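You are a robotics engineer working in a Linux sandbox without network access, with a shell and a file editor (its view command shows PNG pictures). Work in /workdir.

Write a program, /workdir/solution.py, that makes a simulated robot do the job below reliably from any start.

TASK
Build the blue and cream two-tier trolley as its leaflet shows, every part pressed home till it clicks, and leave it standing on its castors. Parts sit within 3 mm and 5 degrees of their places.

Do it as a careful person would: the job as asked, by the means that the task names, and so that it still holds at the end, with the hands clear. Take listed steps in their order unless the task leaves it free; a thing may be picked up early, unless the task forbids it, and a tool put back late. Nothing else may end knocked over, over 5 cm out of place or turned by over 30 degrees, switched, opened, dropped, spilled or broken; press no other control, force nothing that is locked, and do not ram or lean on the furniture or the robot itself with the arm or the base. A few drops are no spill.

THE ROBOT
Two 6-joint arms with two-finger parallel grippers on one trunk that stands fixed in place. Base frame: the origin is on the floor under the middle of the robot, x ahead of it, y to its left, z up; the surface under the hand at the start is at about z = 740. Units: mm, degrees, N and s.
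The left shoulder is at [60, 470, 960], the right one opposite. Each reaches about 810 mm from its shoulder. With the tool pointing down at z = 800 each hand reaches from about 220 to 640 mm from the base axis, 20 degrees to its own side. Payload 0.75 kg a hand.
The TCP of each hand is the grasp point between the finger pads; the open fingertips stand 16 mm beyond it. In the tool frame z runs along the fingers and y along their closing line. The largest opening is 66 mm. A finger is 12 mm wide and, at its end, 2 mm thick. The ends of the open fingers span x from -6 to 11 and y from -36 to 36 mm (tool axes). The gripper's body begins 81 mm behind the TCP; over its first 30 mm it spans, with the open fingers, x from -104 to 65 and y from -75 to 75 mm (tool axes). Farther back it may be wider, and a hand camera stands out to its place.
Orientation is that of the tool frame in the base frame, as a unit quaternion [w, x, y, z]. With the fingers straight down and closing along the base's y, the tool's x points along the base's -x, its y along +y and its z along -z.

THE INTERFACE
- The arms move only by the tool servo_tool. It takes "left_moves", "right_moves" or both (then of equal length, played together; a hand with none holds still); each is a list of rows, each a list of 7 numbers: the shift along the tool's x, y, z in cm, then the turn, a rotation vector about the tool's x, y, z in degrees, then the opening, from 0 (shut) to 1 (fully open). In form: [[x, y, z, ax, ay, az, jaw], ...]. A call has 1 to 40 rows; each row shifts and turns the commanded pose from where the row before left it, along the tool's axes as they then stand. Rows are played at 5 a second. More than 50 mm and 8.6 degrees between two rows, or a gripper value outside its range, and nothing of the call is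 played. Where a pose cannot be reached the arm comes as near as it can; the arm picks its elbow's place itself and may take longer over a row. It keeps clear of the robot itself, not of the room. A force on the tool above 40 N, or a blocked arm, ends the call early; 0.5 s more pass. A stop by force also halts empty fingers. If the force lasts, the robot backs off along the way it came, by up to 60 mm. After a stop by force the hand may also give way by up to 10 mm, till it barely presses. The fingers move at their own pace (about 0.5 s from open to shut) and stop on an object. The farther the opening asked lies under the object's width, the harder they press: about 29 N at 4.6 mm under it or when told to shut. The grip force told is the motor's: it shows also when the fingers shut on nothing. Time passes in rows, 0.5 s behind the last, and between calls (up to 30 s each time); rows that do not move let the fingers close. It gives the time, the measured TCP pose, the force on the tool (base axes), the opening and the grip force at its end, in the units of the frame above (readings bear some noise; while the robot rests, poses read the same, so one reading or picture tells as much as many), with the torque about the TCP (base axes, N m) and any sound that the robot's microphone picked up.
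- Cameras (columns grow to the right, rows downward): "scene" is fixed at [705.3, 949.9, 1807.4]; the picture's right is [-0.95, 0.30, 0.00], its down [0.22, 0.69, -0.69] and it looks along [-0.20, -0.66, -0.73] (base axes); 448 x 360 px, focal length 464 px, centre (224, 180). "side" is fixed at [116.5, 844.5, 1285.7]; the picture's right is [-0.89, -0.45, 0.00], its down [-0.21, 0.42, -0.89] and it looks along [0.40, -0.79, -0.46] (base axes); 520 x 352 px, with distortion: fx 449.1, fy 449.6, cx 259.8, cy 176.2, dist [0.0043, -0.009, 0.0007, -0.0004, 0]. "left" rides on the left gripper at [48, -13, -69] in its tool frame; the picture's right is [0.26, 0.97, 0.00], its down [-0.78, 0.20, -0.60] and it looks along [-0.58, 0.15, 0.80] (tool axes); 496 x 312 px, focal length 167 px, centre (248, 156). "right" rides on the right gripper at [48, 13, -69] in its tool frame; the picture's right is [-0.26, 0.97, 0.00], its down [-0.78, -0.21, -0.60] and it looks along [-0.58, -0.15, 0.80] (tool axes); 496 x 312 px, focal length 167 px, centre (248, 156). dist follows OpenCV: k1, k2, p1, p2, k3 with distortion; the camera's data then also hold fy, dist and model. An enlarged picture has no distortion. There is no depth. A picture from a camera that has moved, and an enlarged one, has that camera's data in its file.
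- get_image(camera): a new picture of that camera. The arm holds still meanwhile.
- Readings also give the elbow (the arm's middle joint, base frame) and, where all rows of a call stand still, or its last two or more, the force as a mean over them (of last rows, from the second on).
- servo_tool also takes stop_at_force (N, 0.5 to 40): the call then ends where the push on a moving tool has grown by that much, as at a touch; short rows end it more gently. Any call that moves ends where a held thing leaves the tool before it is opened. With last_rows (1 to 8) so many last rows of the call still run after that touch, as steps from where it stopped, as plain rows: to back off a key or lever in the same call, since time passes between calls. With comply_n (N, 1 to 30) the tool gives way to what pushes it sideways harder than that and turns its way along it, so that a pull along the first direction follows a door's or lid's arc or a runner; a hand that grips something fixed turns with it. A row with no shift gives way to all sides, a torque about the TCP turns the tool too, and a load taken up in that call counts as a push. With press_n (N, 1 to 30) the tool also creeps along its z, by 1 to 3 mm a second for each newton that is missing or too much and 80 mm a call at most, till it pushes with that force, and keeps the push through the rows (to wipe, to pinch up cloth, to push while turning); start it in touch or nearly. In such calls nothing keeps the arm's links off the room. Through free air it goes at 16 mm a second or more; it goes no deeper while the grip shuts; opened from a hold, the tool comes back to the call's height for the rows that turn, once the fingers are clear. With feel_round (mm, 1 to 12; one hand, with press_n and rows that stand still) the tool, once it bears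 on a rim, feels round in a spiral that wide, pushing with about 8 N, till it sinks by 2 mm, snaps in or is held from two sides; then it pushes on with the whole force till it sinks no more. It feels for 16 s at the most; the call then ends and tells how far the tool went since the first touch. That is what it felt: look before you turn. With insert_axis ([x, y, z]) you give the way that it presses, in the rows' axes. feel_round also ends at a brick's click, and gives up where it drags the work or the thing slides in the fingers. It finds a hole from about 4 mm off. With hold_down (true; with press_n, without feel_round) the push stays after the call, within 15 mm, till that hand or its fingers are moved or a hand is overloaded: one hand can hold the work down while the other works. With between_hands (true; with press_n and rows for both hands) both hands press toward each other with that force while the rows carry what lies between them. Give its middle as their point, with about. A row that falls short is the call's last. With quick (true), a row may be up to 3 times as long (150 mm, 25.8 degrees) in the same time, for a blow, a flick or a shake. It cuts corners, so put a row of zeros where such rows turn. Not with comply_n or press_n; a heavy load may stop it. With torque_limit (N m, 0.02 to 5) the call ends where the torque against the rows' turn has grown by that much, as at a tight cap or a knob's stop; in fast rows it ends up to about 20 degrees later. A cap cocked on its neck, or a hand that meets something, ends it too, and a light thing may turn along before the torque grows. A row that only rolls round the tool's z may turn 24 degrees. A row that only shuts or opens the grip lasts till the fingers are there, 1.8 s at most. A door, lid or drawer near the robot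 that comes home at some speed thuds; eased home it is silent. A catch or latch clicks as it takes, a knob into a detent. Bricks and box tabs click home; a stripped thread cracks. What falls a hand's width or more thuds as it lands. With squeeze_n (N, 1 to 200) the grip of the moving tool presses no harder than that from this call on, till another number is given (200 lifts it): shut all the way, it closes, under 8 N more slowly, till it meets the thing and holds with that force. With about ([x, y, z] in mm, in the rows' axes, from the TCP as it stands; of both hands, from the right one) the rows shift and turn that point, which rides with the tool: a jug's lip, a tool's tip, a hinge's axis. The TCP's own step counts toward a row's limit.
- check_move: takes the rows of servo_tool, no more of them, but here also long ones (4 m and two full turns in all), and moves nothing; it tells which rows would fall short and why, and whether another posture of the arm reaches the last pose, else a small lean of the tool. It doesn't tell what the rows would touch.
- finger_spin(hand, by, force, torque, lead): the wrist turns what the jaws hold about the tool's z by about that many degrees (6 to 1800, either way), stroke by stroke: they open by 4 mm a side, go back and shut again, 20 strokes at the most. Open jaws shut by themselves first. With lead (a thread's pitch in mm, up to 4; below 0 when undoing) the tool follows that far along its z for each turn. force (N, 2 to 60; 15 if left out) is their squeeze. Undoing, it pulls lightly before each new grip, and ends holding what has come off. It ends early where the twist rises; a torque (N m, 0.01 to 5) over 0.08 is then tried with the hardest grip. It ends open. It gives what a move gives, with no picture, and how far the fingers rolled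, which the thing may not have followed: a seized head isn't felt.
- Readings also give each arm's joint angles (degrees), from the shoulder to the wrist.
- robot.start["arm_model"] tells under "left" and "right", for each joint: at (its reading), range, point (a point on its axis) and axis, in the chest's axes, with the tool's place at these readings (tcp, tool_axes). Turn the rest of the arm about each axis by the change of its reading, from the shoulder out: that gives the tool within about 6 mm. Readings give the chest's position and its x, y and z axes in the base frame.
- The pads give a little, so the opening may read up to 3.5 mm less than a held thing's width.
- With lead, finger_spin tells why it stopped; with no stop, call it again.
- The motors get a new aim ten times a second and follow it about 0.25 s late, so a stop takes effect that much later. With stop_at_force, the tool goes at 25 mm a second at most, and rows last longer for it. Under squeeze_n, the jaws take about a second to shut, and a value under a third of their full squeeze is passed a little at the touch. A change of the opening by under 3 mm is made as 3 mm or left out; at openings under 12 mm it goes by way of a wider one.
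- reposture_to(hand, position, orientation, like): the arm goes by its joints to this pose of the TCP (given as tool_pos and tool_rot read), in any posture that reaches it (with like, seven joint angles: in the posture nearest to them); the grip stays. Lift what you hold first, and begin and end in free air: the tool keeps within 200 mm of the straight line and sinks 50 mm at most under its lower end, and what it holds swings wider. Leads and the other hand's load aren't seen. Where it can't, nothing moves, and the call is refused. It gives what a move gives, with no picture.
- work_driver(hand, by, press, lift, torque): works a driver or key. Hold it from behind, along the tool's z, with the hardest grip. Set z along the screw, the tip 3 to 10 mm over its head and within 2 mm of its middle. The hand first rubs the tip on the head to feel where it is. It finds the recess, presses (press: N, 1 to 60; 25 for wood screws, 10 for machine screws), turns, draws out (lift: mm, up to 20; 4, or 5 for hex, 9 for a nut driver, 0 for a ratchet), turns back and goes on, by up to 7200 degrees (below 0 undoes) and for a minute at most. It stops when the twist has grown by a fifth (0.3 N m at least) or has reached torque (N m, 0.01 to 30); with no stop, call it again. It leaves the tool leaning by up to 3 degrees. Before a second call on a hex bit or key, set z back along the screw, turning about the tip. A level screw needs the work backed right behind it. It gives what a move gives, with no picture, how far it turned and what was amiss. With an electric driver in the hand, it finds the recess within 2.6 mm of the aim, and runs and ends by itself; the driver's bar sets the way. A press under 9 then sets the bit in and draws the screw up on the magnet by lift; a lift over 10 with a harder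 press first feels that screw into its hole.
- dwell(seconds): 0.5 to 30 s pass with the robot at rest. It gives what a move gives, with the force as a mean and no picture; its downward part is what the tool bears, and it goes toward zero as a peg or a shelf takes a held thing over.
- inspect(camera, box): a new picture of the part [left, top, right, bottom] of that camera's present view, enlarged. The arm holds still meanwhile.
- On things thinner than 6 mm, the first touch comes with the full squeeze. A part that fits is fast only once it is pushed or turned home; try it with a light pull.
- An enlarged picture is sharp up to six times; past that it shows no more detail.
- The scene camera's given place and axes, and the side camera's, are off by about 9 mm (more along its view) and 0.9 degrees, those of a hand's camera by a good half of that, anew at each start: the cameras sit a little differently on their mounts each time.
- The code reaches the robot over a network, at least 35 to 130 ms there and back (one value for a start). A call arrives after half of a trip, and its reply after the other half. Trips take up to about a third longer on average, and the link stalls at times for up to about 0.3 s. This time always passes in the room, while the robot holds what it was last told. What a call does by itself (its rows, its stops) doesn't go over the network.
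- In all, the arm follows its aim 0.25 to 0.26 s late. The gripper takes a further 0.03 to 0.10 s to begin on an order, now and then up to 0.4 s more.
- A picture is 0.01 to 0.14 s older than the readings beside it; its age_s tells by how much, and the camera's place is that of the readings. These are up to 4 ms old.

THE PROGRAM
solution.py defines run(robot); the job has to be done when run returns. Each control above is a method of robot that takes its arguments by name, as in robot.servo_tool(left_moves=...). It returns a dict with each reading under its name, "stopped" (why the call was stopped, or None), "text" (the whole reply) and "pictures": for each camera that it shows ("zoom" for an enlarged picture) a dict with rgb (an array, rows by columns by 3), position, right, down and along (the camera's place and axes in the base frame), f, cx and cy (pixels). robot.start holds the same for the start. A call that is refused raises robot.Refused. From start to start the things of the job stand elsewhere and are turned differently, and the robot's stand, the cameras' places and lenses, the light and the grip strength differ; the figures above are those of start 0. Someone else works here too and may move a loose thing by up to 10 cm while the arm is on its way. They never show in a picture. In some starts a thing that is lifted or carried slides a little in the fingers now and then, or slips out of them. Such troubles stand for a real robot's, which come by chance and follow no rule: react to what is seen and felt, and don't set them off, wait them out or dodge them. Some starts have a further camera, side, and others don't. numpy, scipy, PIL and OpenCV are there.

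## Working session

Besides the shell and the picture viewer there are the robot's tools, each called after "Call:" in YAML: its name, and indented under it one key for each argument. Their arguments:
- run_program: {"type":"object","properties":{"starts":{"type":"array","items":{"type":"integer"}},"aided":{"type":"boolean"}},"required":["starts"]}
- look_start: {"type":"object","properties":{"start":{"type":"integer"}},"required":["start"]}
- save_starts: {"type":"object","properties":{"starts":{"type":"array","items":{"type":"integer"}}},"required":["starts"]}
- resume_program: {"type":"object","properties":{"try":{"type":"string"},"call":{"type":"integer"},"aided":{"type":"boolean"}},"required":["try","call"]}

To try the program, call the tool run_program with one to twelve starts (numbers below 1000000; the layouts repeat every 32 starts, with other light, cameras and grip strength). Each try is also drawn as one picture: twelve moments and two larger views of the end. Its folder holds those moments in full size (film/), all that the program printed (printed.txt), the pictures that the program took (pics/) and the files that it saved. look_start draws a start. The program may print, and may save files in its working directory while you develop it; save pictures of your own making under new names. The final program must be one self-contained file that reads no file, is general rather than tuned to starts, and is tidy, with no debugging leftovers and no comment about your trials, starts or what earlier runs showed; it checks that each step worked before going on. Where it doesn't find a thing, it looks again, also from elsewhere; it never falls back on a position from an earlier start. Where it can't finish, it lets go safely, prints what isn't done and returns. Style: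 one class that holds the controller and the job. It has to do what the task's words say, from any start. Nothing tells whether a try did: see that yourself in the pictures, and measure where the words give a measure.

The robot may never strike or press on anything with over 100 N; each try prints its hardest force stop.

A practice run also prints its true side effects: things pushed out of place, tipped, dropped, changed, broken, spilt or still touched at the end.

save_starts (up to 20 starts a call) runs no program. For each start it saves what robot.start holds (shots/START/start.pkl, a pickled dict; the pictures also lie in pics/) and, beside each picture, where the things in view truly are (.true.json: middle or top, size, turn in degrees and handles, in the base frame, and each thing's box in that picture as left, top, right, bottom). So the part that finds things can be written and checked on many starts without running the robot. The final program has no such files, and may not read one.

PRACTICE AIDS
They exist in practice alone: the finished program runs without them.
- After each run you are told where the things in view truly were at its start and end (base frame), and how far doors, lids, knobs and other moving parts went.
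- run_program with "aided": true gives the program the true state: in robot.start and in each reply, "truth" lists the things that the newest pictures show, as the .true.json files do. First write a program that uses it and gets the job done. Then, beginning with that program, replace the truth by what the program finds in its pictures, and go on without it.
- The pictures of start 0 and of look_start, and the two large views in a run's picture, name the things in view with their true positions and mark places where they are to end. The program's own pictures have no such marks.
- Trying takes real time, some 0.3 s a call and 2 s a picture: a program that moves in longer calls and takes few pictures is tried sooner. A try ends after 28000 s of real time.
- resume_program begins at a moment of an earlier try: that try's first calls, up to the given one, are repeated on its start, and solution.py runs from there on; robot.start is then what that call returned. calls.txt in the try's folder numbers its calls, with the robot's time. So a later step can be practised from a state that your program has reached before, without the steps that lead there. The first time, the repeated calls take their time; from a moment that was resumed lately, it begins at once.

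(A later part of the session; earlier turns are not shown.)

Call:
run_program:
  starts: [220,221,222,223,224,225,226,227]

```text
start 220: the program ran to its end; ended at 2131 s after 1428 calls; force stops 0; side effects: none; picture: runs/079_start220/film.png
truly, at the start (base frame, mm): blue trolley tray middle [450.0, -90.0, 757.0], turned -90.0 degrees; blue castor middle [303.0, 59.0, 749.0], turned -145.0 degrees; blue castor middle [292.0, 374.0, 749.0], turned -64.0 degrees; blue castor middle [331.0, 43.0, 752.0], turned 126.0 degrees; blue castor middle [369.0, 114.0, 749.0], turned -22.0 degrees; cream tube middle [512.0, 315.0, 762.0], turned -94.0 degrees; cream tube middle [509.0, 270.0, 762.0], turned -94.0 degrees; cream tube middle [505.0, 225.0, 762.0], turned -94.0 degrees; cream tube middle [502.0, 181.0, 762.0], turned -94.0 degrees; cream trolley tray middle [427.0, -487.0, 757.0], turned 134.0 degrees; blue end cap middle [356.0, 154.0, 749.0], turned -23.0 degrees; blue end cap middle [337.0, -286.0, 749.0], turned 18.0 degrees; blue end cap middle [565.0, -60.0, 749.0], turned -5.0 degrees; blue end cap middle [522.0, -289.0, 749.0], turned 169.0 degrees; fourth blue castor wheel middle [343.0, 124.0, 756.0], turned to -2.8 degrees (shut 0.0, open 360.0); fourth blue castor swivel middle [348.0, 122.0, 755.0], turned to 0.3 degrees (shut 0.0, open 360.0)
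truly, at the end (base frame, mm): blue trolley tray middle [380.0, -72.0, 792.0], turned -90.0 degrees; blue castor middle [300.0, -212.0, 781.0], turned 32.0 degrees; blue castor middle [459.0, -212.0, 781.0], turned 152.0 degrees; blue castor middle [460.0, 68.0, 781.0], turned 120.0 degrees; blue castor middle [301.0, 68.0, 781.0], turned -91.0 degrees; cream tube middle [301.0, 68.0, 883.0], turned 168.0 degrees; cream tube middle [460.0, 68.0, 883.0], turned -148.0 degrees; cream tube middle [300.0, -212.0, 883.0], turned -162.0 degrees; cream tube middle [459.0, -212.0, 883.0], turned 165.0 degrees; cream trolley tray middle [380.0, -72.0, 974.0], turned -90.0 degrees; blue end cap middle [460.0, 68.0, 993.0], turned 60.0 degrees; blue end cap middle [300.0, -211.0, 993.0], turned 155.0 degrees; blue end cap middle [301.0, 69.0, 993.0], turned 176.0 degrees; first blue castor swivel middle [307.0, -211.0, 760.0], turned to -151.6 degrees (shut 0.0, open 360.0); castor block middle [295.0, 220.0, 751.0], turned -90.0 degrees; first blue castor wheel middle [309.0, -211.0, 753.0], turned to -288.5 degrees (shut 0.0, open 360.0)
truly, parts that move: fourth blue castor wheel turns from 0 (shut) to 360 (open) degrees: -2.8 at the start, -286.2 to 14.5 on the way, -284.1 at the end; fourth blue castor swivel turns from 0 (shut) to 360 (open) degrees: 0.3 at the start, -4.3 to 111.8 on the way, 111.7 at the end; first blue castor wheel turns from 0 (shut) to 360 (open) degrees: -11 at the start, -288.5 to -10.7 on the way, -288.5 at the end; first blue castor swivel turns from 0 (shut) to 360 (open) degrees: -2.3 at the start, -159.6 to -2.3 on the way, -151.6 at the end; second blue castor wheel turns from 0 (shut) to 360 (open) degrees: -2.9 at the start, -114.7 to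 -1.6 on the way, -111.3 at the end; third blue castor wheel turns from 0 (shut) to 360 (open) degrees: 3 at the start, -123.9 to 6.9 on the way, -123.9 at the end; third blue castor swivel turns from 0 (shut) to 360 (open) degrees: 0.2 at the start, -69.7 to 0.5 on the way, -49.7 at the end; second blue castor swivel turns from 0 (shut) to 360 (open) degrees: 0 at the start, -37.1 to 0.4 on the way, -23.6 at the end
The trolley is built.

start 221: the program ran to its end; ended at 2062 s after 1379 calls; force stops 0; side effects: none; picture: runs/079_start221/film.png
truly, at the start (base frame, mm): blue trolley tray middle [500.0, -40.0, 757.0], turned -90.0 degrees; blue castor middle [435.0, 264.0, 747.0], turned -67.0 degrees; blue castor middle [411.0, 157.0, 752.0], turned 134.0 degrees; blue castor middle [396.0, 421.0, 749.0], turned 162.0 degrees; blue castor middle [371.0, -110.0, 749.0], turned 84.0 degrees; cream tube middle [520.0, 336.0, 762.0], turned -91.0 degrees; cream tube middle [519.0, 291.0, 762.0], turned -91.0 degrees; cream tube middle [522.0, 244.0, 762.0], turned -91.0 degrees; cream tube middle [518.0, 201.0, 762.0], turned -91.0 degrees; cream trolley tray middle [448.0, -388.0, 757.0], turned 122.0 degrees; blue end cap middle [618.0, -12.0, 749.0], turned 76.0 degrees; blue end cap middle [372.0, 58.0, 749.0], turned -63.0 degrees; blue end cap middle [531.0, 143.0, 749.0], turned 68.0 degrees; blue end cap middle [349.0, 108.0, 749.0], turned 74.0 degrees; first blue castor wheel middle [414.0, 248.0, 759.0], turned to 27.2 degrees (shut 0.0, open 360.0); castor block middle [345.0, 270.0, 751.0], turned -90.0 degrees
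truly, at the end (base frame, mm): blue trolley tray middle [444.0, -32.0, 792.0], turned -85.0 degrees; blue castor middle [353.0, 101.0, 781.0], turned -162.0 degrees; blue castor middle [378.0, -178.0, 781.0], turned 80.0 degrees; blue castor middle [536.0, -164.0, 781.0], turned -174.0 degrees; blue castor middle [511.0, 115.0, 781.0], turned -174.0 degrees; cream tube middle [353.0, 101.0, 883.0], turned -174.0 degrees; cream tube middle [511.0, 115.0, 883.0], turned -174.0 degrees; cream tube middle [378.0, -178.0, 883.0], turned -99.0 degrees; cream tube middle [536.0, -164.0, 883.0], turned -138.0 degrees; cream trolley tray middle [444.0, -32.0, 974.0], turned -85.0 degrees; blue end cap middle [378.0, -178.0, 993.0], turned -10.0 degrees; blue end cap middle [536.0, -164.0, 993.0], turned -66.0 degrees; blue end cap middle [353.0, 101.0, 993.0], turned -121.0 degrees; blue end cap middle [511.0, 115.0, 993.0], turned 68.0 degrees; castor block middle [345.0, 270.0, 751.0], turned -90.0 degrees; second blue castor swivel middle [375.0, -172.0, 760.0], turned to 146.8 degrees (shut 0.0, open 360.0)
truly, parts that move: first blue castor wheel turns from 0 (shut) to 360 (open) degrees: 27.2 at the start, 20.9 to 207.2 on the way, 84.9 at the end; second blue castor wheel turns from 0 (shut) to 360 (open) degrees: 16.4 at the start, -50.3 to 503 on the way, 480.9 at the end; second blue castor swivel turns from 0 (shut) to 360 (open) degrees: -2.2 at the start, -75.7 to 146.8 on the way, 146.8 at the end; fourth blue castor wheel turns from 0 (shut) to 360 (open) degrees: -2.8 at the start, -107.2 to -2.3 on the way, -99 at the end; fourth blue castor swivel turns from 0 (shut) to 360 (open) degrees: 0.3 at the start, -11.5 to 14.3 on the way, 14.3 at the end;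 third blue castor swivel turns from 0 (shut) to 360 (open) degrees: 0 at the start, -24.5 to 5.9 on the way, -21.7 at the end; third blue castor wheel turns from 0 (shut) to 360 (open) degrees: -2.9 at the start, -69.8 to -2.6 on the way, -51.1 at the end; first blue castor swivel turns from 0 (shut) to 360 (open) degrees: -0.3 at the start, -7.1 to 13.9 on the way, 13.9 at the end
The trolley is built.

start 222: the program ran to its end; ended at 1863 s after 1216 calls; force stops 0; side effects: none; picture: runs/079_start222/film.png
truly, at the start (base frame, mm): blue trolley tray middle [550.0, 10.0, 757.0], turned -90.0 degrees; blue castor middle [616.0, 219.0, 749.0], turned -146.0 degrees; blue castor middle [494.0, 341.0, 749.0], turned -16.0 degrees; blue castor middle [328.0, 333.0, 749.0], turned -83.0 degrees; blue castor middle [416.0, 159.0, 749.0], turned 69.0 degrees; cream tube middle [616.0, 424.0, 762.0], turned -86.0 degrees; cream tube middle [619.0, 379.0, 762.0], turned -86.0 degrees; cream tube middle [622.0, 334.0, 762.0], turned -86.0 degrees; cream tube middle [625.0, 289.0, 762.0], turned -86.0 degrees; cream trolley tray middle [672.0, -378.0, 757.0], turned 27.0 degrees; blue end cap middle [422.0, 9.0, 749.0], turned 60.0 degrees; blue end cap middle [429.0, -72.0, 749.0], turned -126.0 degrees; blue end cap middle [591.0, -191.0, 749.0], turned -153.0 degrees; blue end cap middle [359.0, 109.0, 749.0], turned 15.0 degrees; castor block middle [395.0, 320.0, 751.0], turned -90.0 degrees; fourth blue castor swivel middle [408.0, 138.0, 755.0], turned to 0.3 degrees (shut 0.0, open 360.0)
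truly, at the end (base frame, mm): blue trolley tray middle [483.0, 1.0, 792.0], turned -92.0 degrees; blue castor middle [398.0, -136.0, 781.0], turned -6.0 degrees; blue castor middle [409.0, 144.0, 781.0], turned -120.0 degrees; blue castor middle [568.0, 137.0, 781.0], turned 177.0 degrees; cream tube middle [409.0, 144.0, 883.0], turned -22.0 degrees; cream tube middle [568.0, 137.0, 883.0], turned 17.0 degrees; cream tube middle [398.0, -136.0, 883.0], turned -141.0 degrees; cream tube middle [557.0, -143.0, 883.0], turned 152.0 degrees; cream trolley tray middle [483.0, 1.0, 974.0], turned 88.0 degrees; blue end cap middle [409.0, 144.0, 993.0], turned 51.0 degrees; blue end cap middle [557.0, -143.0, 993.0], turned -103.0 degrees; blue end cap middle [398.0, -136.0, 993.0], turned 168.0 degrees; blue end cap middle [568.0, 137.0, 993.0], turned 115.0 degrees; castor block middle [395.0, 320.0, 751.0], turned -90.0 degrees; second blue castor swivel middle [415.0, 141.0, 760.0], turned to 81.9 degrees (shut 0.0, open 360.0)
truly, parts that move: fourth blue castor swivel turns from 0 (shut) to 360 (open) degrees: 0.3 at the start, -9 to 11.4 on the way, 7.5 at the end; fourth blue castor wheel turns from 0 (shut) to 360 (open) degrees: -2.8 at the start, -95.6 to 36.6 on the way, -95.6 at the end; third blue castor wheel turns from 0 (shut) to 360 (open) degrees: -1.9 at the start, -95.6 to -1.6 on the way, -95.6 at the end; third blue castor swivel turns from 0 (shut) to 360 (open) degrees: 0.3 at the start, -23.8 to 1.6 on the way, -14.4 at the end; first blue castor swivel turns from 0 (shut) to 360 (open) degrees: 0 at the start, -204.7 to 0 on the way, -195.9 at the end; first blue castor wheel turns from 0 (shut) to 360 (open) degrees: -3.5 at the start,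 -265.2 to -3.5 on the way, -264.4 at the end; second blue castor wheel turns from 0 (shut) to 360 (open) degrees: -1.9 at the start, -250.2 to -1.5 on the way, -250.1 at the end; second blue castor swivel turns from 0 (shut) to 360 (open) degrees: 0.3 at the start, -17.4 to 81.9 on the way, 81.9 at the end
The trolley is built.

start 223: the program ran to its end; ended at 1991 s after 1333 calls; force stops 0; side effects: none; picture: runs/079_start223/film.png
truly, at the start (base frame, mm): blue trolley tray middle [500.0, 10.0, 757.0], turned -90.0 degrees; blue castor middle [283.0, 474.0, 749.0], turned 13.0 degrees; blue castor middle [398.0, 331.0, 752.0], turned -14.0 degrees; blue castor middle [309.0, 130.0, 752.0], turned 135.0 degrees; blue castor middle [441.0, 376.0, 752.0], turned 161.0 degrees; cream tube middle [566.0, 425.0, 762.0], turned -109.0 degrees; cream tube middle [551.0, 383.0, 762.0], turned -109.0 degrees; cream tube middle [539.0, 338.0, 762.0], turned -110.0 degrees; cream tube middle [521.0, 298.0, 762.0], turned -109.0 degrees; cream trolley tray middle [469.0, -408.0, 757.0], turned 30.0 degrees; blue end cap middle [429.0, -221.0, 749.0], turned -148.0 degrees; blue end cap middle [385.0, 1.0, 749.0], turned 78.0 degrees; blue end cap middle [287.0, 197.0, 749.0], turned -47.0 degrees; blue end cap middle [369.0, 177.0, 749.0], turned -61.0 degrees; cap strip middle [320.0, -30.0, 747.0], turned -90.0 degrees; third blue castor wheel middle [295.0, 105.0, 752.0], turned to 3.5 degrees (shut 0.0, open 360.0)
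truly, at the end (base frame, mm): blue trolley tray middle [438.0, 12.0, 792.0], turned -92.0 degrees; blue castor middle [363.0, 155.0, 781.0], turned -122.0 degrees; cream tube middle [363.0, 155.0, 883.0], turned -22.0 degrees; cream tube middle [522.0, 149.0, 883.0], turned 18.0 degrees; cream tube middle [354.0, -125.0, 883.0], turned -48.0 degrees; cream tube middle [513.0, -131.0, 883.0], turned 128.0 degrees; cream trolley tray middle [438.0, 12.0, 974.0], turned -92.0 degrees; blue end cap middle [363.0, 155.0, 993.0], turned -95.0 degrees; blue end cap middle [513.0, -131.0, 993.0], turned -110.0 degrees; blue end cap middle [522.0, 149.0, 993.0], turned 70.0 degrees; blue end cap middle [354.0, -125.0, 993.0], turned 139.0 degrees; castor block middle [345.0, 320.0, 751.0], turned -90.0 degrees; tube rest middle [543.0, 360.0, 751.0], turned -110.0 degrees; second blue castor swivel middle [370.0, 152.0, 760.0], turned to 77.6 degrees (shut 0.0, open 360.0); second blue castor wheel middle [371.0, 152.0, 753.0], turned to -235.3 degrees (shut 0.0, open 360.0)
truly, parts that move: third blue castor wheel turns from 0 (shut) to 360 (open) degrees: 3.5 at the start, -76 to 16.5 on the way, -76 at the end; third blue castor swivel turns from 0 (shut) to 360 (open) degrees: 0.4 at the start, -87.5 to 1.6 on the way, -61.1 at the end; second blue castor swivel turns from 0 (shut) to 360 (open) degrees: 0.3 at the start, -75.3 to 89.4 on the way, 77.6 at the end; fourth blue castor wheel turns from 0 (shut) to 360 (open) degrees: -17 at the start, -259.2 to -11.3 on the way, -259.2 at the end; fourth blue castor swivel turns from 0 (shut) to 360 (open) degrees: 1.2 at the start, -79.3 to 1.8 on the way, -57.6 at the end; second blue castor wheel turns from 0 (shut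) to 360 (open) degrees: -3.7 at the start, -235.4 to -1.6 on the way, -235.3 at the end; first blue castor swivel turns from 0 (shut) to 360 (open) degrees: 0 at the start, -28 to 2.4 on the way, -7.6 at the end; first blue castor wheel turns from 0 (shut) to 360 (open) degrees: -3.5 at the start, -129.2 to -2.9 on the way, -126.4 at the end
The trolley is built.

start 224: the program ran to its end; ended at 1976 s after 1298 calls; force stops 0; side effects: none; picture: runs/079_start224/film.png
truly, at the start (base frame, mm): blue trolley tray middle [500.0, 10.0, 757.0], turned -90.0 degrees; blue castor middle [653.0, 357.0, 749.0], turned -80.0 degrees; blue castor middle [556.0, 455.0, 749.0], turned -161.0 degrees; blue castor middle [470.0, 187.0, 749.0], turned -168.0 degrees; blue castor middle [366.0, 139.0, 749.0], turned -135.0 degrees; cream tube middle [520.0, 388.0, 762.0], turned -90.0 degrees; cream tube middle [520.0, 343.0, 762.0], turned -90.0 degrees; cream tube middle [520.0, 298.0, 762.0], turned -90.0 degrees; cream tube middle [520.0, 253.0, 762.0], turned -90.0 degrees; cream trolley tray middle [480.0, -361.0, 757.0], turned -6.0 degrees; blue end cap middle [575.0, 190.0, 749.0], turned 80.0 degrees; blue end cap middle [374.0, 17.0, 749.0], turned -43.0 degrees; blue end cap middle [395.0, -175.0, 749.0], turned 48.0 degrees; blue end cap middle [269.0, -2.0, 749.0], turned 119.0 degrees; fourth blue castor wheel middle [386.0, 159.0, 756.0], turned to -2.8 degrees (shut 0.0, open 360.0); fourth blue castor swivel middle [382.0, 154.0, 755.0], turned to 0.3 degrees (shut 0.0, open 360.0)
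truly, at the end (base frame, mm): blue trolley tray middle [441.0, -2.0, 792.0], turned -91.0 degrees; blue castor middle [365.0, 140.0, 781.0], turned -61.0 degrees; blue castor middle [524.0, 136.0, 781.0], turned 179.0 degrees; cream tube middle [365.0, 140.0, 883.0], turned 166.0 degrees; cream tube middle [524.0, 136.0, 883.0], turned -158.0 degrees; cream tube middle [358.0, -139.0, 883.0], turned 148.0 degrees; cream tube middle [517.0, -144.0, 883.0], turned 107.0 degrees; cream trolley tray middle [441.0, -2.0, 974.0], turned -92.0 degrees; blue end cap middle [365.0, 141.0, 993.0], turned 8.0 degrees; blue end cap middle [524.0, 136.0, 993.0], turned 76.0 degrees; blue end cap middle [516.0, -144.0, 993.0], turned -103.0 degrees; blue end cap middle [357.0, -139.0, 993.0], turned 127.0 degrees; castor block middle [345.0, 320.0, 751.0], turned -90.0 degrees; tube rest middle [519.0, 320.0, 751.0], turned -90.0 degrees; second blue castor swivel middle [364.0, -139.0, 760.0], turned to -123.2 degrees (shut 0.0, open 360.0); second blue castor wheel middle [366.0, -139.0, 753.0], turned to -278.4 degrees (shut 0.0, open 360.0)
truly, parts that move: fourth blue castor wheel turns from 0 (shut) to 360 (open) degrees: -2.8 at the start, -91.8 to -2.6 on the way, -91.4 at the end; fourth blue castor swivel turns from 0 (shut) to 360 (open) degrees: 0.3 at the start, -19.8 to 9.1 on the way, 9.1 at the end; third blue castor swivel turns from 0 (shut) to 360 (open) degrees: 0.3 at the start, -60 to 0.5 on the way, -57.3 at the end; third blue castor wheel turns from 0 (shut) to 360 (open) degrees: -1.9 at the start, -87.5 to 3.8 on the way, -76.2 at the end; second blue castor swivel turns from 0 (shut) to 360 (open) degrees: 0.3 at the start, -143 to 0.7 on the way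, -123.2 at the end; second blue castor wheel turns from 0 (shut) to 360 (open) degrees: -1.9 at the start, -278.4 to -1.9 on the way, -278.4 at the end; first blue castor swivel turns from 0 (shut) to 360 (open) degrees: 0 at the start, -0.1 to 139.6 on the way, 139.6 at the end; first blue castor wheel turns from 0 (shut) to 360 (open) degrees: -3.5 at the start, -248.3 to -3.5 on the way, -248.2 at the end
The trolley is built.

start 225: the program ran to its end; ended at 5341 s after 4511 calls; force stops 0; side effects: none; picture: runs/079_start225/film.png
truly, at the start (base frame, mm): blue trolley tray middle [500.0, 60.0, 757.0], turned -90.0 degrees; blue castor middle [392.0, 41.0, 748.0], turned 101.0 degrees; blue castor middle [374.0, 124.0, 749.0], turned 84.0 degrees; blue castor middle [413.0, 280.0, 749.0], turned -38.0 degrees; blue castor middle [421.0, 445.0, 749.0], turned 81.0 degrees; cream tube middle [612.0, 452.0, 762.0], turned -92.0 degrees; cream tube middle [610.0, 407.0, 762.0], turned -92.0 degrees; cream tube middle [608.0, 362.0, 762.0], turned -92.0 degrees; cream tube middle [607.0, 317.0, 762.0], turned -92.0 degrees; cream trolley tray middle [454.0, -360.0, 757.0], turned -89.0 degrees; blue end cap middle [286.0, 284.0, 749.0], turned -118.0 degrees; blue end cap middle [383.0, 221.0, 749.0], turned 78.0 degrees; blue end cap middle [374.0, -39.0, 749.0], turned -48.0 degrees; blue end cap middle [592.0, 247.0, 749.0], turned 62.0 degrees; third blue castor wheel middle [391.0, 297.0, 756.0], turned to -1.4 degrees (shut 0.0, open 360.0); third blue castor swivel middle [396.0, 293.0, 755.0], turned to 0.0 degrees (shut 0.0, open 360.0)
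truly, at the end (base frame, mm): blue trolley tray middle [489.0, 62.0, 757.0], turned -88.0 degrees; blue castor middle [405.0, 199.0, 768.0], turned 2.0 degrees; blue castor middle [563.0, 205.0, 768.0], turned -178.0 degrees; blue castor middle [325.0, -143.0, 774.0], turned -38.0 degrees; blue castor middle [415.0, -81.0, 768.0], turned 2.0 degrees; cream tube middle [612.0, 452.0, 762.0], turned -92.0 degrees; cream tube middle [610.0, 407.0, 762.0], turned -92.0 degrees; cream tube middle [608.0, 362.0, 762.0], turned -92.0 degrees; cream tube middle [607.0, 317.0, 762.0], turned -92.0 degrees; cream trolley tray middle [454.0, -360.0, 757.0], turned -89.0 degrees; blue end cap middle [286.0, 284.0, 749.0], turned -118.0 degrees; blue end cap middle [312.0, -364.0, 749.0], turned 157.0 degrees; blue end cap middle [311.0, -216.0, 749.0], turned -171.0 degrees; blue end cap middle [444.0, 389.0, 749.0], turned -161.0 degrees; castor block middle [344.0, 370.0, 751.0], turned -90.0 degrees; first blue castor wheel middle [396.0, 199.0, 796.0], turned to 126.3 degrees (shut 0.0, open 360.0)
truly, parts that move: third blue castor wheel turns from 0 (shut) to 360 (open) degrees: -1.4 at the start, -84.5 to 76 on the way, 45 at the end; third blue castor swivel turns from 0 (shut) to 360 (open) degrees: 0 at the start, -2.6 to 17.2 on the way, 17.2 at the end; second blue castor wheel turns from 0 (shut) to 360 (open) degrees: 1.1 at the start, -79.8 to 1.1 on the way, -15.8 at the end; second blue castor swivel turns from 0 (shut) to 360 (open) degrees: 1.4 at the start, -2.4 to 2.2 on the way, -2.4 at the end; first blue castor wheel turns from 0 (shut) to 360 (open) degrees: 2.9 at the start, 2.9 to 132.7 on the way, 126.3 at the end; first blue castor swivel turns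 from 0 (shut) to 360 (open) degrees: 1.4 at the start, -2.7 to 3 on the way, 0.3 at the end; fourth blue castor wheel turns from 0 (shut) to 360 (open) degrees: -2.8 at the start, -2.8 to -1.8 on the way, -1.8 at the end; fourth blue castor swivel turns from 0 (shut) to 360 (open) degrees: 0.3 at the start, -3.3 to 0.7 on the way, -1.2 at the end
Trouble: no further castor is to be found.
Trouble: no further castor is to be found.
Trouble: no further castor is to be found.
Trouble: no further castor is to be found.
Trouble: no further castor is to be found.
Trouble: no further castor is to be found.
Trouble: no further castor is to be found.
Not done: castor 4, turning over, tube 1, tube 2, tube 3, tube 4, the cream tray, pressing it home, cap 1, cap 2, cap 3, cap 4, the last check.

start 226: the program ran to its end; ended at 2001 s after 1364 calls; force stops 0; side effects: none; picture: runs/079_start226/film.png
truly, at the start (base frame, mm): blue trolley tray middle [500.0, 10.0, 757.0], turned -90.0 degrees; blue castor middle [659.0, 472.0, 749.0], turned 128.0 degrees; blue castor middle [419.0, 214.0, 749.0], turned 41.0 degrees; blue castor middle [318.0, 160.0, 749.0], turned 44.0 degrees; blue castor middle [392.0, 473.0, 749.0], turned 176.0 degrees; cream tube middle [564.0, 411.0, 762.0], turned -95.0 degrees; cream tube middle [561.0, 366.0, 762.0], turned -95.0 degrees; cream tube middle [557.0, 321.0, 762.0], turned -95.0 degrees; cream tube middle [554.0, 276.0, 762.0], turned -95.0 degrees; cream trolley tray middle [564.0, -389.0, 757.0], turned 14.0 degrees; blue end cap middle [375.0, 56.0, 749.0], turned -160.0 degrees; blue end cap middle [378.0, 169.0, 749.0], turned 113.0 degrees; blue end cap middle [364.0, 107.0, 749.0], turned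 -67.0 degrees; blue end cap middle [333.0, -199.0, 749.0], turned 106.0 degrees; cap strip middle [320.0, -30.0, 747.0], turned -90.0 degrees; second blue castor wheel middle [398.0, 195.0, 756.0], turned to -1.9 degrees (shut 0.0, open 360.0)
truly, at the end (base frame, mm): blue trolley tray middle [431.0, -5.0, 792.0], turned -91.0 degrees; blue castor middle [507.0, -147.0, 781.0], turned 176.0 degrees; cream tube middle [355.0, 137.0, 883.0], turned 152.0 degrees; cream tube middle [514.0, 133.0, 883.0], turned -151.0 degrees; cream tube middle [348.0, -143.0, 883.0], turned 165.0 degrees; cream tube middle [507.0, -147.0, 883.0], turned 130.0 degrees; cream trolley tray middle [431.0, -5.0, 974.0], turned 89.0 degrees; blue end cap middle [514.0, 133.0, 993.0], turned -12.0 degrees; blue end cap middle [355.0, 137.0, 993.0], turned 34.0 degrees; blue end cap middle [348.0, -143.0, 993.0], turned -68.0 degrees; blue end cap middle [507.0, -147.0, 993.0], turned -34.0 degrees; castor block middle [345.0, 320.0, 751.0], turned -90.0 degrees; tube rest middle [559.0, 345.0, 751.0], turned -95.0 degrees; first blue castor swivel middle [354.0, -142.0, 759.0], turned to -5.0 degrees (shut 0.0, open 360.0); first blue castor wheel middle [356.0, -142.0, 753.0], turned to -354.6 degrees (shut 0.0, open 360.0); second blue castor swivel middle [361.0, 135.0, 760.0], turned to 3.5 degrees (shut 0.0, open 360.0)
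truly, parts that move: second blue castor wheel turns from 0 (shut) to 360 (open) degrees: -1.9 at the start, -341.2 to 7.6 on the way, -341.2 at the end; third blue castor wheel turns from 0 (shut) to 360 (open) degrees: -1.9 at the start, -128.2 to 0.6 on the way, -128.2 at the end; second blue castor swivel turns from 0 (shut) to 360 (open) degrees: 0.3 at the start, -24.8 to 3.5 on the way, 3.5 at the end; third blue castor swivel turns from 0 (shut) to 360 (open) degrees: 0.3 at the start, -12.3 to 12.6 on the way, 12.6 at the end; fourth blue castor wheel turns from 0 (shut) to 360 (open) degrees: -2.8 at the start, -90.4 to -2.4 on the way, -84.9 at the end; fourth blue castor swivel turns from 0 (shut) to 360 (open) degrees: 0.3 at the start, -26.8 to 0.4 on the way, -25.8 at the end; first blue castor swivel turns from 0 (shut) to 360 (open) degrees: 0 at the start, -20 to 3.5 on the way, -5 at the end; first blue castor wheel turns from 0 (shut) to 360 (open) degrees: -3.5 at the start, -354.6 to -3.4 on the way, -354.6 at the end
The trolley is built.

start 227: the program ran to its end; ended at 1867 s after 1237 calls; force stops 0; side effects: none; picture: runs/079_start227/film.png
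truly, at the start (base frame, mm): blue trolley tray middle [500.0, 60.0, 757.0], turned -90.0 degrees; blue castor middle [330.0, 157.0, 749.0], turned 35.0 degrees; blue castor middle [295.0, 193.0, 752.0], turned -2.0 degrees; cream tube middle [600.0, 473.0, 762.0], turned -101.0 degrees; cream tube middle [591.0, 429.0, 762.0], turned -101.0 degrees; cream tube middle [582.0, 385.0, 762.0], turned -101.0 degrees; cream tube middle [573.0, 341.0, 762.0], turned -101.0 degrees; cream trolley tray middle [515.0, -365.0, 757.0], turned 76.0 degrees; blue end cap middle [383.0, 127.0, 749.0], turned -136.0 degrees; blue end cap middle [275.0, -146.0, 749.0], turned -50.0 degrees; blue end cap middle [528.0, -169.0, 749.0], turned 97.0 degrees; blue end cap middle [377.0, -55.0, 749.0], turned -151.0 degrees; cap strip middle [320.0, 19.0, 747.0], turned -90.0 degrees; first blue castor wheel middle [307.0, 141.0, 756.0], turned to -8.0 degrees (shut 0.0, open 360.0); first blue castor swivel middle [312.0, 145.0, 755.0], turned to -0.1 degrees (shut 0.0, open 360.0); second blue castor swivel middle [288.0, 172.0, 752.0], turned to 5.0 degrees (shut 0.0, open 360.0)
truly, at the end (base frame, mm): blue trolley tray middle [435.0, 18.0, 792.0], turned -89.0 degrees; cream tube middle [353.0, 157.0, 883.0], turned -33.0 degrees; cream tube middle [512.0, 159.0, 883.0], turned 12.0 degrees; cream tube middle [358.0, -123.0, 883.0], turned 167.0 degrees; cream tube middle [517.0, -121.0, 883.0], turned 129.0 degrees; cream trolley tray middle [435.0, 18.0, 974.0], turned 91.0 degrees; blue end cap middle [512.0, 159.0, 993.0], turned 57.0 degrees; blue end cap middle [517.0, -121.0, 993.0], turned -83.0 degrees; blue end cap middle [358.0, -123.0, 993.0], turned -11.0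 degrees; blue end cap middle [353.0, 157.0, 993.0], turned 56.0 degrees; castor block middle [345.0, 370.0, 751.0], turned -90.0 degrees; fourth blue castor swivel middle [360.0, 155.0, 760.0], turned to 15.9 degrees (shut 0.0, open 360.0); fourth blue castor wheel middle [362.0, 155.0, 753.0], turned to -285.1 degrees (shut 0.0, open 360.0)
truly, parts that move: first blue castor wheel turns from 0 (shut) to 360 (open) degrees: -8 at the start, -297.9 to -4.2 on the way, -297.9 at the end; first blue castor swivel turns from 0 (shut) to 360 (open) degrees: -0.1 at the start, -28.4 to 3.1 on the way, -9.3 at the end; second blue castor swivel turns from 0 (shut) to 360 (open) degrees: 5 at the start, 5 to 87.3 on the way, 84.1 at the end; second blue castor wheel turns from 0 (shut) to 360 (open) degrees: 10.8 at the start, -118 to 10.8 on the way, -107.5 at the end; third blue castor wheel turns from 0 (shut) to 360 (open) degrees: -1.9 at the start, -107.2 to -1.7 on the way, -98.9 at the end; third blue castor swivel turns from 0 (shut) to 360 (open) degrees: 0.3 at the start, -18.4 to 2.3 on the way, -15.5 at the end; fourth blue castor wheel turns from 0 (shut) to 360 (open) degrees: -3.7 at the start, -298.7 to -2.9 on the way, -285.1 at the end; fourth blue castor swivel turns from 0 (shut) to 360 (open) degrees: 0.4 at the start, -17.9 to 15.9 on the way, 15.9 at the end
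The trolley is built.
```

```bash
cd /workdir && for s in 220 221 222 223 224 226 227; do echo == $s; grep -E "TROUBLE|STOPPED|REFUSED|thud" runs/079_start$s/notes.txt | cut -c1-200 | head; done; echo == 225; grep -vE "walk" runs/079_start225/notes.txt | cut -c1-200 | grep -nE "TROUBLE|STOPPED|REFUSED|thud|MARK|mark" | head -40
```

```text
== 220
[757 t1125 v136] REFUSED reposture_to it found no way there; nothing moved [ 37.37  39.67   0.    85.44 -35.63 -63.6   79.81]
[775 t1156 v136] REFUSED reposture_to it found no way there; nothing moved [ 19.41  22.     0.   134.77 -21.   -63.8    3.45]
[777 t1161 v136] REFUSED reposture_to it found no way there; nothing moved [ 19.41  22.     0.   134.77 -21.   -63.8    3.45]
[845 t1254 v149] REFUSED reposture_to it found no way there; nothing moved [ 55.9   30.5    0.   107.68   6.92 -68.16  -4.47]
[867 t1293 v149] REFUSED reposture_to it found no way there; nothing moved [  1.03  21.28   0.   137.62 -57.46 -53.86 -10.7 ]
[868 t1295 v149] REFUSED reposture_to it found no way there; nothing moved [  1.03  21.28   0.   137.62 -57.46 -53.86 -10.7 ]
[868 t1295 v149] REFUSED reposture_to it found no way there; nothing moved [ 10.17  17.98   0.   114.36 -23.19 -20.93 -35.57]
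[937 t1386 v162] REFUSED reposture_to it found no way there; nothing moved [ 53.53  19.82   0.    97.9    2.79 -33.41  -4.45]
[1012 t1488 v175] REFUSED reposture_to it found no way there; nothing moved [ 38.25  19.12   0.   129.92 -57.23 -71.66  13.77]
[1014 t1493 v175] REFUSED reposture_to it found no way there; nothing moved [ 38.25  19.12   0.   129.92 -57.23 -71.66  13.77]
== 221
[186 t256 v44] REFUSED reposture_to it found no way there; nothing moved [ 44.47  30.78   0.    78.32  34.33  38.81 -47.74]
[186 t256 v44] REFUSED reposture_to it found no way there; nothing moved [ 29.27  22.96   0.   103.42  13.39  18.11 -25.6 ]
[816 t1241 v141] REFUSED reposture_to it found no way there; nothing moved [ 27.4   26.98   0.    87.31 -24.64 -32.17  76.  ]
[898 t1361 v154] REFUSED reposture_to it found no way there; nothing moved [ 55.59  15.73   0.   111.67  12.83 -28.88   6.82]
[983 t1484 v167] REFUSED reposture_to it found no way there; nothing moved [ 32.31  15.11   0.   113.54 -13.25 -44.94  10.71]
[1053 t1584 v180] REFUSED reposture_to it found no way there; nothing moved [ 10.74   3.7    0.   135.1  -29.62 -27.58 -10.76]
== 222
[705 t1086 v125] REFUSED reposture_to it found no way there; nothing moved [ 46.08  15.26   0.    81.5  -23.45 -23.79 -12.93]
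[707 t1090 v125] REFUSED reposture_to it found no way there; nothing moved [ 46.08  15.26   0.    81.5  -23.45 -23.79 -12.93]
[772 t1191 v134] REFUSED reposture_to it found no way there; nothing moved [ 52.74  34.58   0.    93.47 -19.07 -62.83 -37.16]
[772 t1191 v134] REFUSED reposture_to it found no way there; nothing moved [ 35.3   35.96   0.    87.4  -20.26 -15.51  -2.51]
== 223
[718 t1096 v123] REFUSED reposture_to it found no way there; nothing moved [ 61.07  32.81   0.   103.07  -3.98 -44.61 -85.63]
[718 t1096 v123] REFUSED reposture_to it found no way there; nothing moved [ 46.76  31.82   0.    99.76  -2.42 -15.54 -54.95]
[720 t1101 v123] REFUSED reposture_to it found no way there; nothing moved [ 46.76  31.82   0.    99.76  -2.42 -15.54 -54.95]
== 224
[56 t60 v18] REFUSED reposture_to it found no way there; nothing moved [ 55.88  17.44   0.    42.16 -15.95  82.   -68.52]
[670 t1009 v118] REFUSED reposture_to it found no way there; nothing moved [ 60.32  21.04   0.   100.29  -3.53 -30.7  -82.46]
[672 t1016 v118] REFUSED reposture_to it found no way there; nothing moved [ 60.32  21.04   0.   100.29  -3.53 -30.7  -82.46]
[672 t1016 v118] REFUSED reposture_to it found no way there; nothing moved [ 52.64  23.65   0.    97.18  -4.96 -13.35 -55.09]
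[756 t1141 v131] REFUSED reposture_to it found no way there; nothing moved [ 47.26  32.19   0.    98.91  15.35 -38.57 -75.63]
[757 t1144 v131] REFUSED reposture_to it found no way there; nothing moved [ 47.26  32.19   0.    98.91  15.35 -38.57 -75.63]
[757 t1144 v131] REFUSED reposture_to it found no way there; nothing moved [ 41.36  31.77   0.    97.55   9.9  -20.29 -51.18]
[844 t1274 v144] REFUSED reposture_to it found no way there; nothing moved [ 28.13  15.61   0.   113.88 -18.7  -45.22  13.9 ]
[910 t1373 v157] REFUSED reposture_to it found no way there; nothing moved [ 25.07  29.09   0.   135.15 -45.6  -77.83   2.53]
[912 t1378 v157] REFUSED reposture_to it found no way there; nothing moved [ 25.07  29.09   0.   135.15 -45.6  -77.83   2.53]
== 226
[222 t306 v48] REFUSED reposture_to it found no way there; nothing moved [ 45.23  30.4    0.    78.86  34.44  36.12 -47.99]
[222 t306 v48] REFUSED reposture_to it found no way there; nothing moved [ 27.84  22.19   0.   104.74  18.27  15.57 -28.24]
[749 t1112 v135] REFUSED reposture_to it found no way there; nothing moved [ 61.65  32.54   0.   103.53  -1.12 -48.59 -86.  ]
[749 t1112 v135] REFUSED reposture_to it found no way there; nothing moved [ 45.07  31.95   0.    99.54  -1.68 -19.21 -50.32]
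[751 t1116 v135] REFUSED reposture_to it found no way there; nothing moved [ 45.07  31.9    0.    99.54  -1.8  -19.21 -50.32]
[857 t1272 v152] REFUSED reposture_to it found no way there; nothing moved [ 54.43  22.49   0.   105.92  13.64 -62.35  -7.45]
[877 t1307 v152] REFUSED reposture_to it found no way there; nothing moved [ 37.73  19.11   0.   144.25 -27.88 -70.86   3.  ]
[879 t1312 v152] REFUSED reposture_to it found no way there; nothing moved [ 37.73  19.11   0.   144.25 -27.88 -70.86   3.  ]
[879 t1312 v152] REFUSED reposture_to it found no way there; nothing moved [ 35.55  20.64   0.   122.89  -0.37 -25.63 -27.87]
[952 t1411 v165] REFUSED reposture_to it found no way there; nothing moved [ 29.06  35.36   0.   117.16 -12.59 -71.27   3.9 ]
== 227
[701 t1054 v122] REFUSED reposture_to it found no way there; nothing moved [ 60.24  31.4    0.   103.27  -3.29 -45.08 -85.61]
[702 t1057 v122] REFUSED reposture_to it found no way there; nothing moved [ 60.24  31.4    0.   103.27  -3.29 -45.08 -85.61]
[791 t1190 v135] REFUSED reposture_to it found no way there; nothing moved [ 53.18  23.07   0.   105.42  12.05 -59.1   -7.31]
[808 t1223 v135] REFUSED reposture_to it found no way there; nothing moved [ 38.66  20.58   0.   140.53 -25.57 -67.83   2.63]
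[810 t1228 v135] REFUSED reposture_to it found no way there; nothing moved [ 38.66  20.58   0.   140.53 -25.57 -67.83   2.63]
[810 t1228 v135] REFUSED reposture_to it found no way there; nothing moved [ 35.95  22.32   0.   119.49   1.92 -22.86 -28.7 ]
== 225
21:[107 t118 v33] MARK finding the parts 0
42:[199 t276 v47] MARK castor 1 1
56:[254 t366 v54] MARK castor 2 2
94:[430 t651 v84] MARK making room 2
129:[614 t930 v117] MARK castor 3 3
184:[1119 t1510 v269] TROUBLE no further castor is to be found Traceback (most recent call last):
257:[1683 t2142 v440] TROUBLE no further castor is to be found Traceback (most recent call last):
331:[2266 t2812 v617] TROUBLE no further castor is to be found Traceback (most recent call last):
402:[2811 t3423 v782] TROUBLE no further castor is to be found Traceback (most recent call last):
481:[3417 t4115 v965] TROUBLE no further castor is to be found Traceback (most recent call last):
552:[3962 t4729 v1130] TROUBLE no further castor is to be found Traceback (most recent call last):
623:[4508 t5337 v1295] TROUBLE no further castor is to be found Traceback (most recent call last):
```

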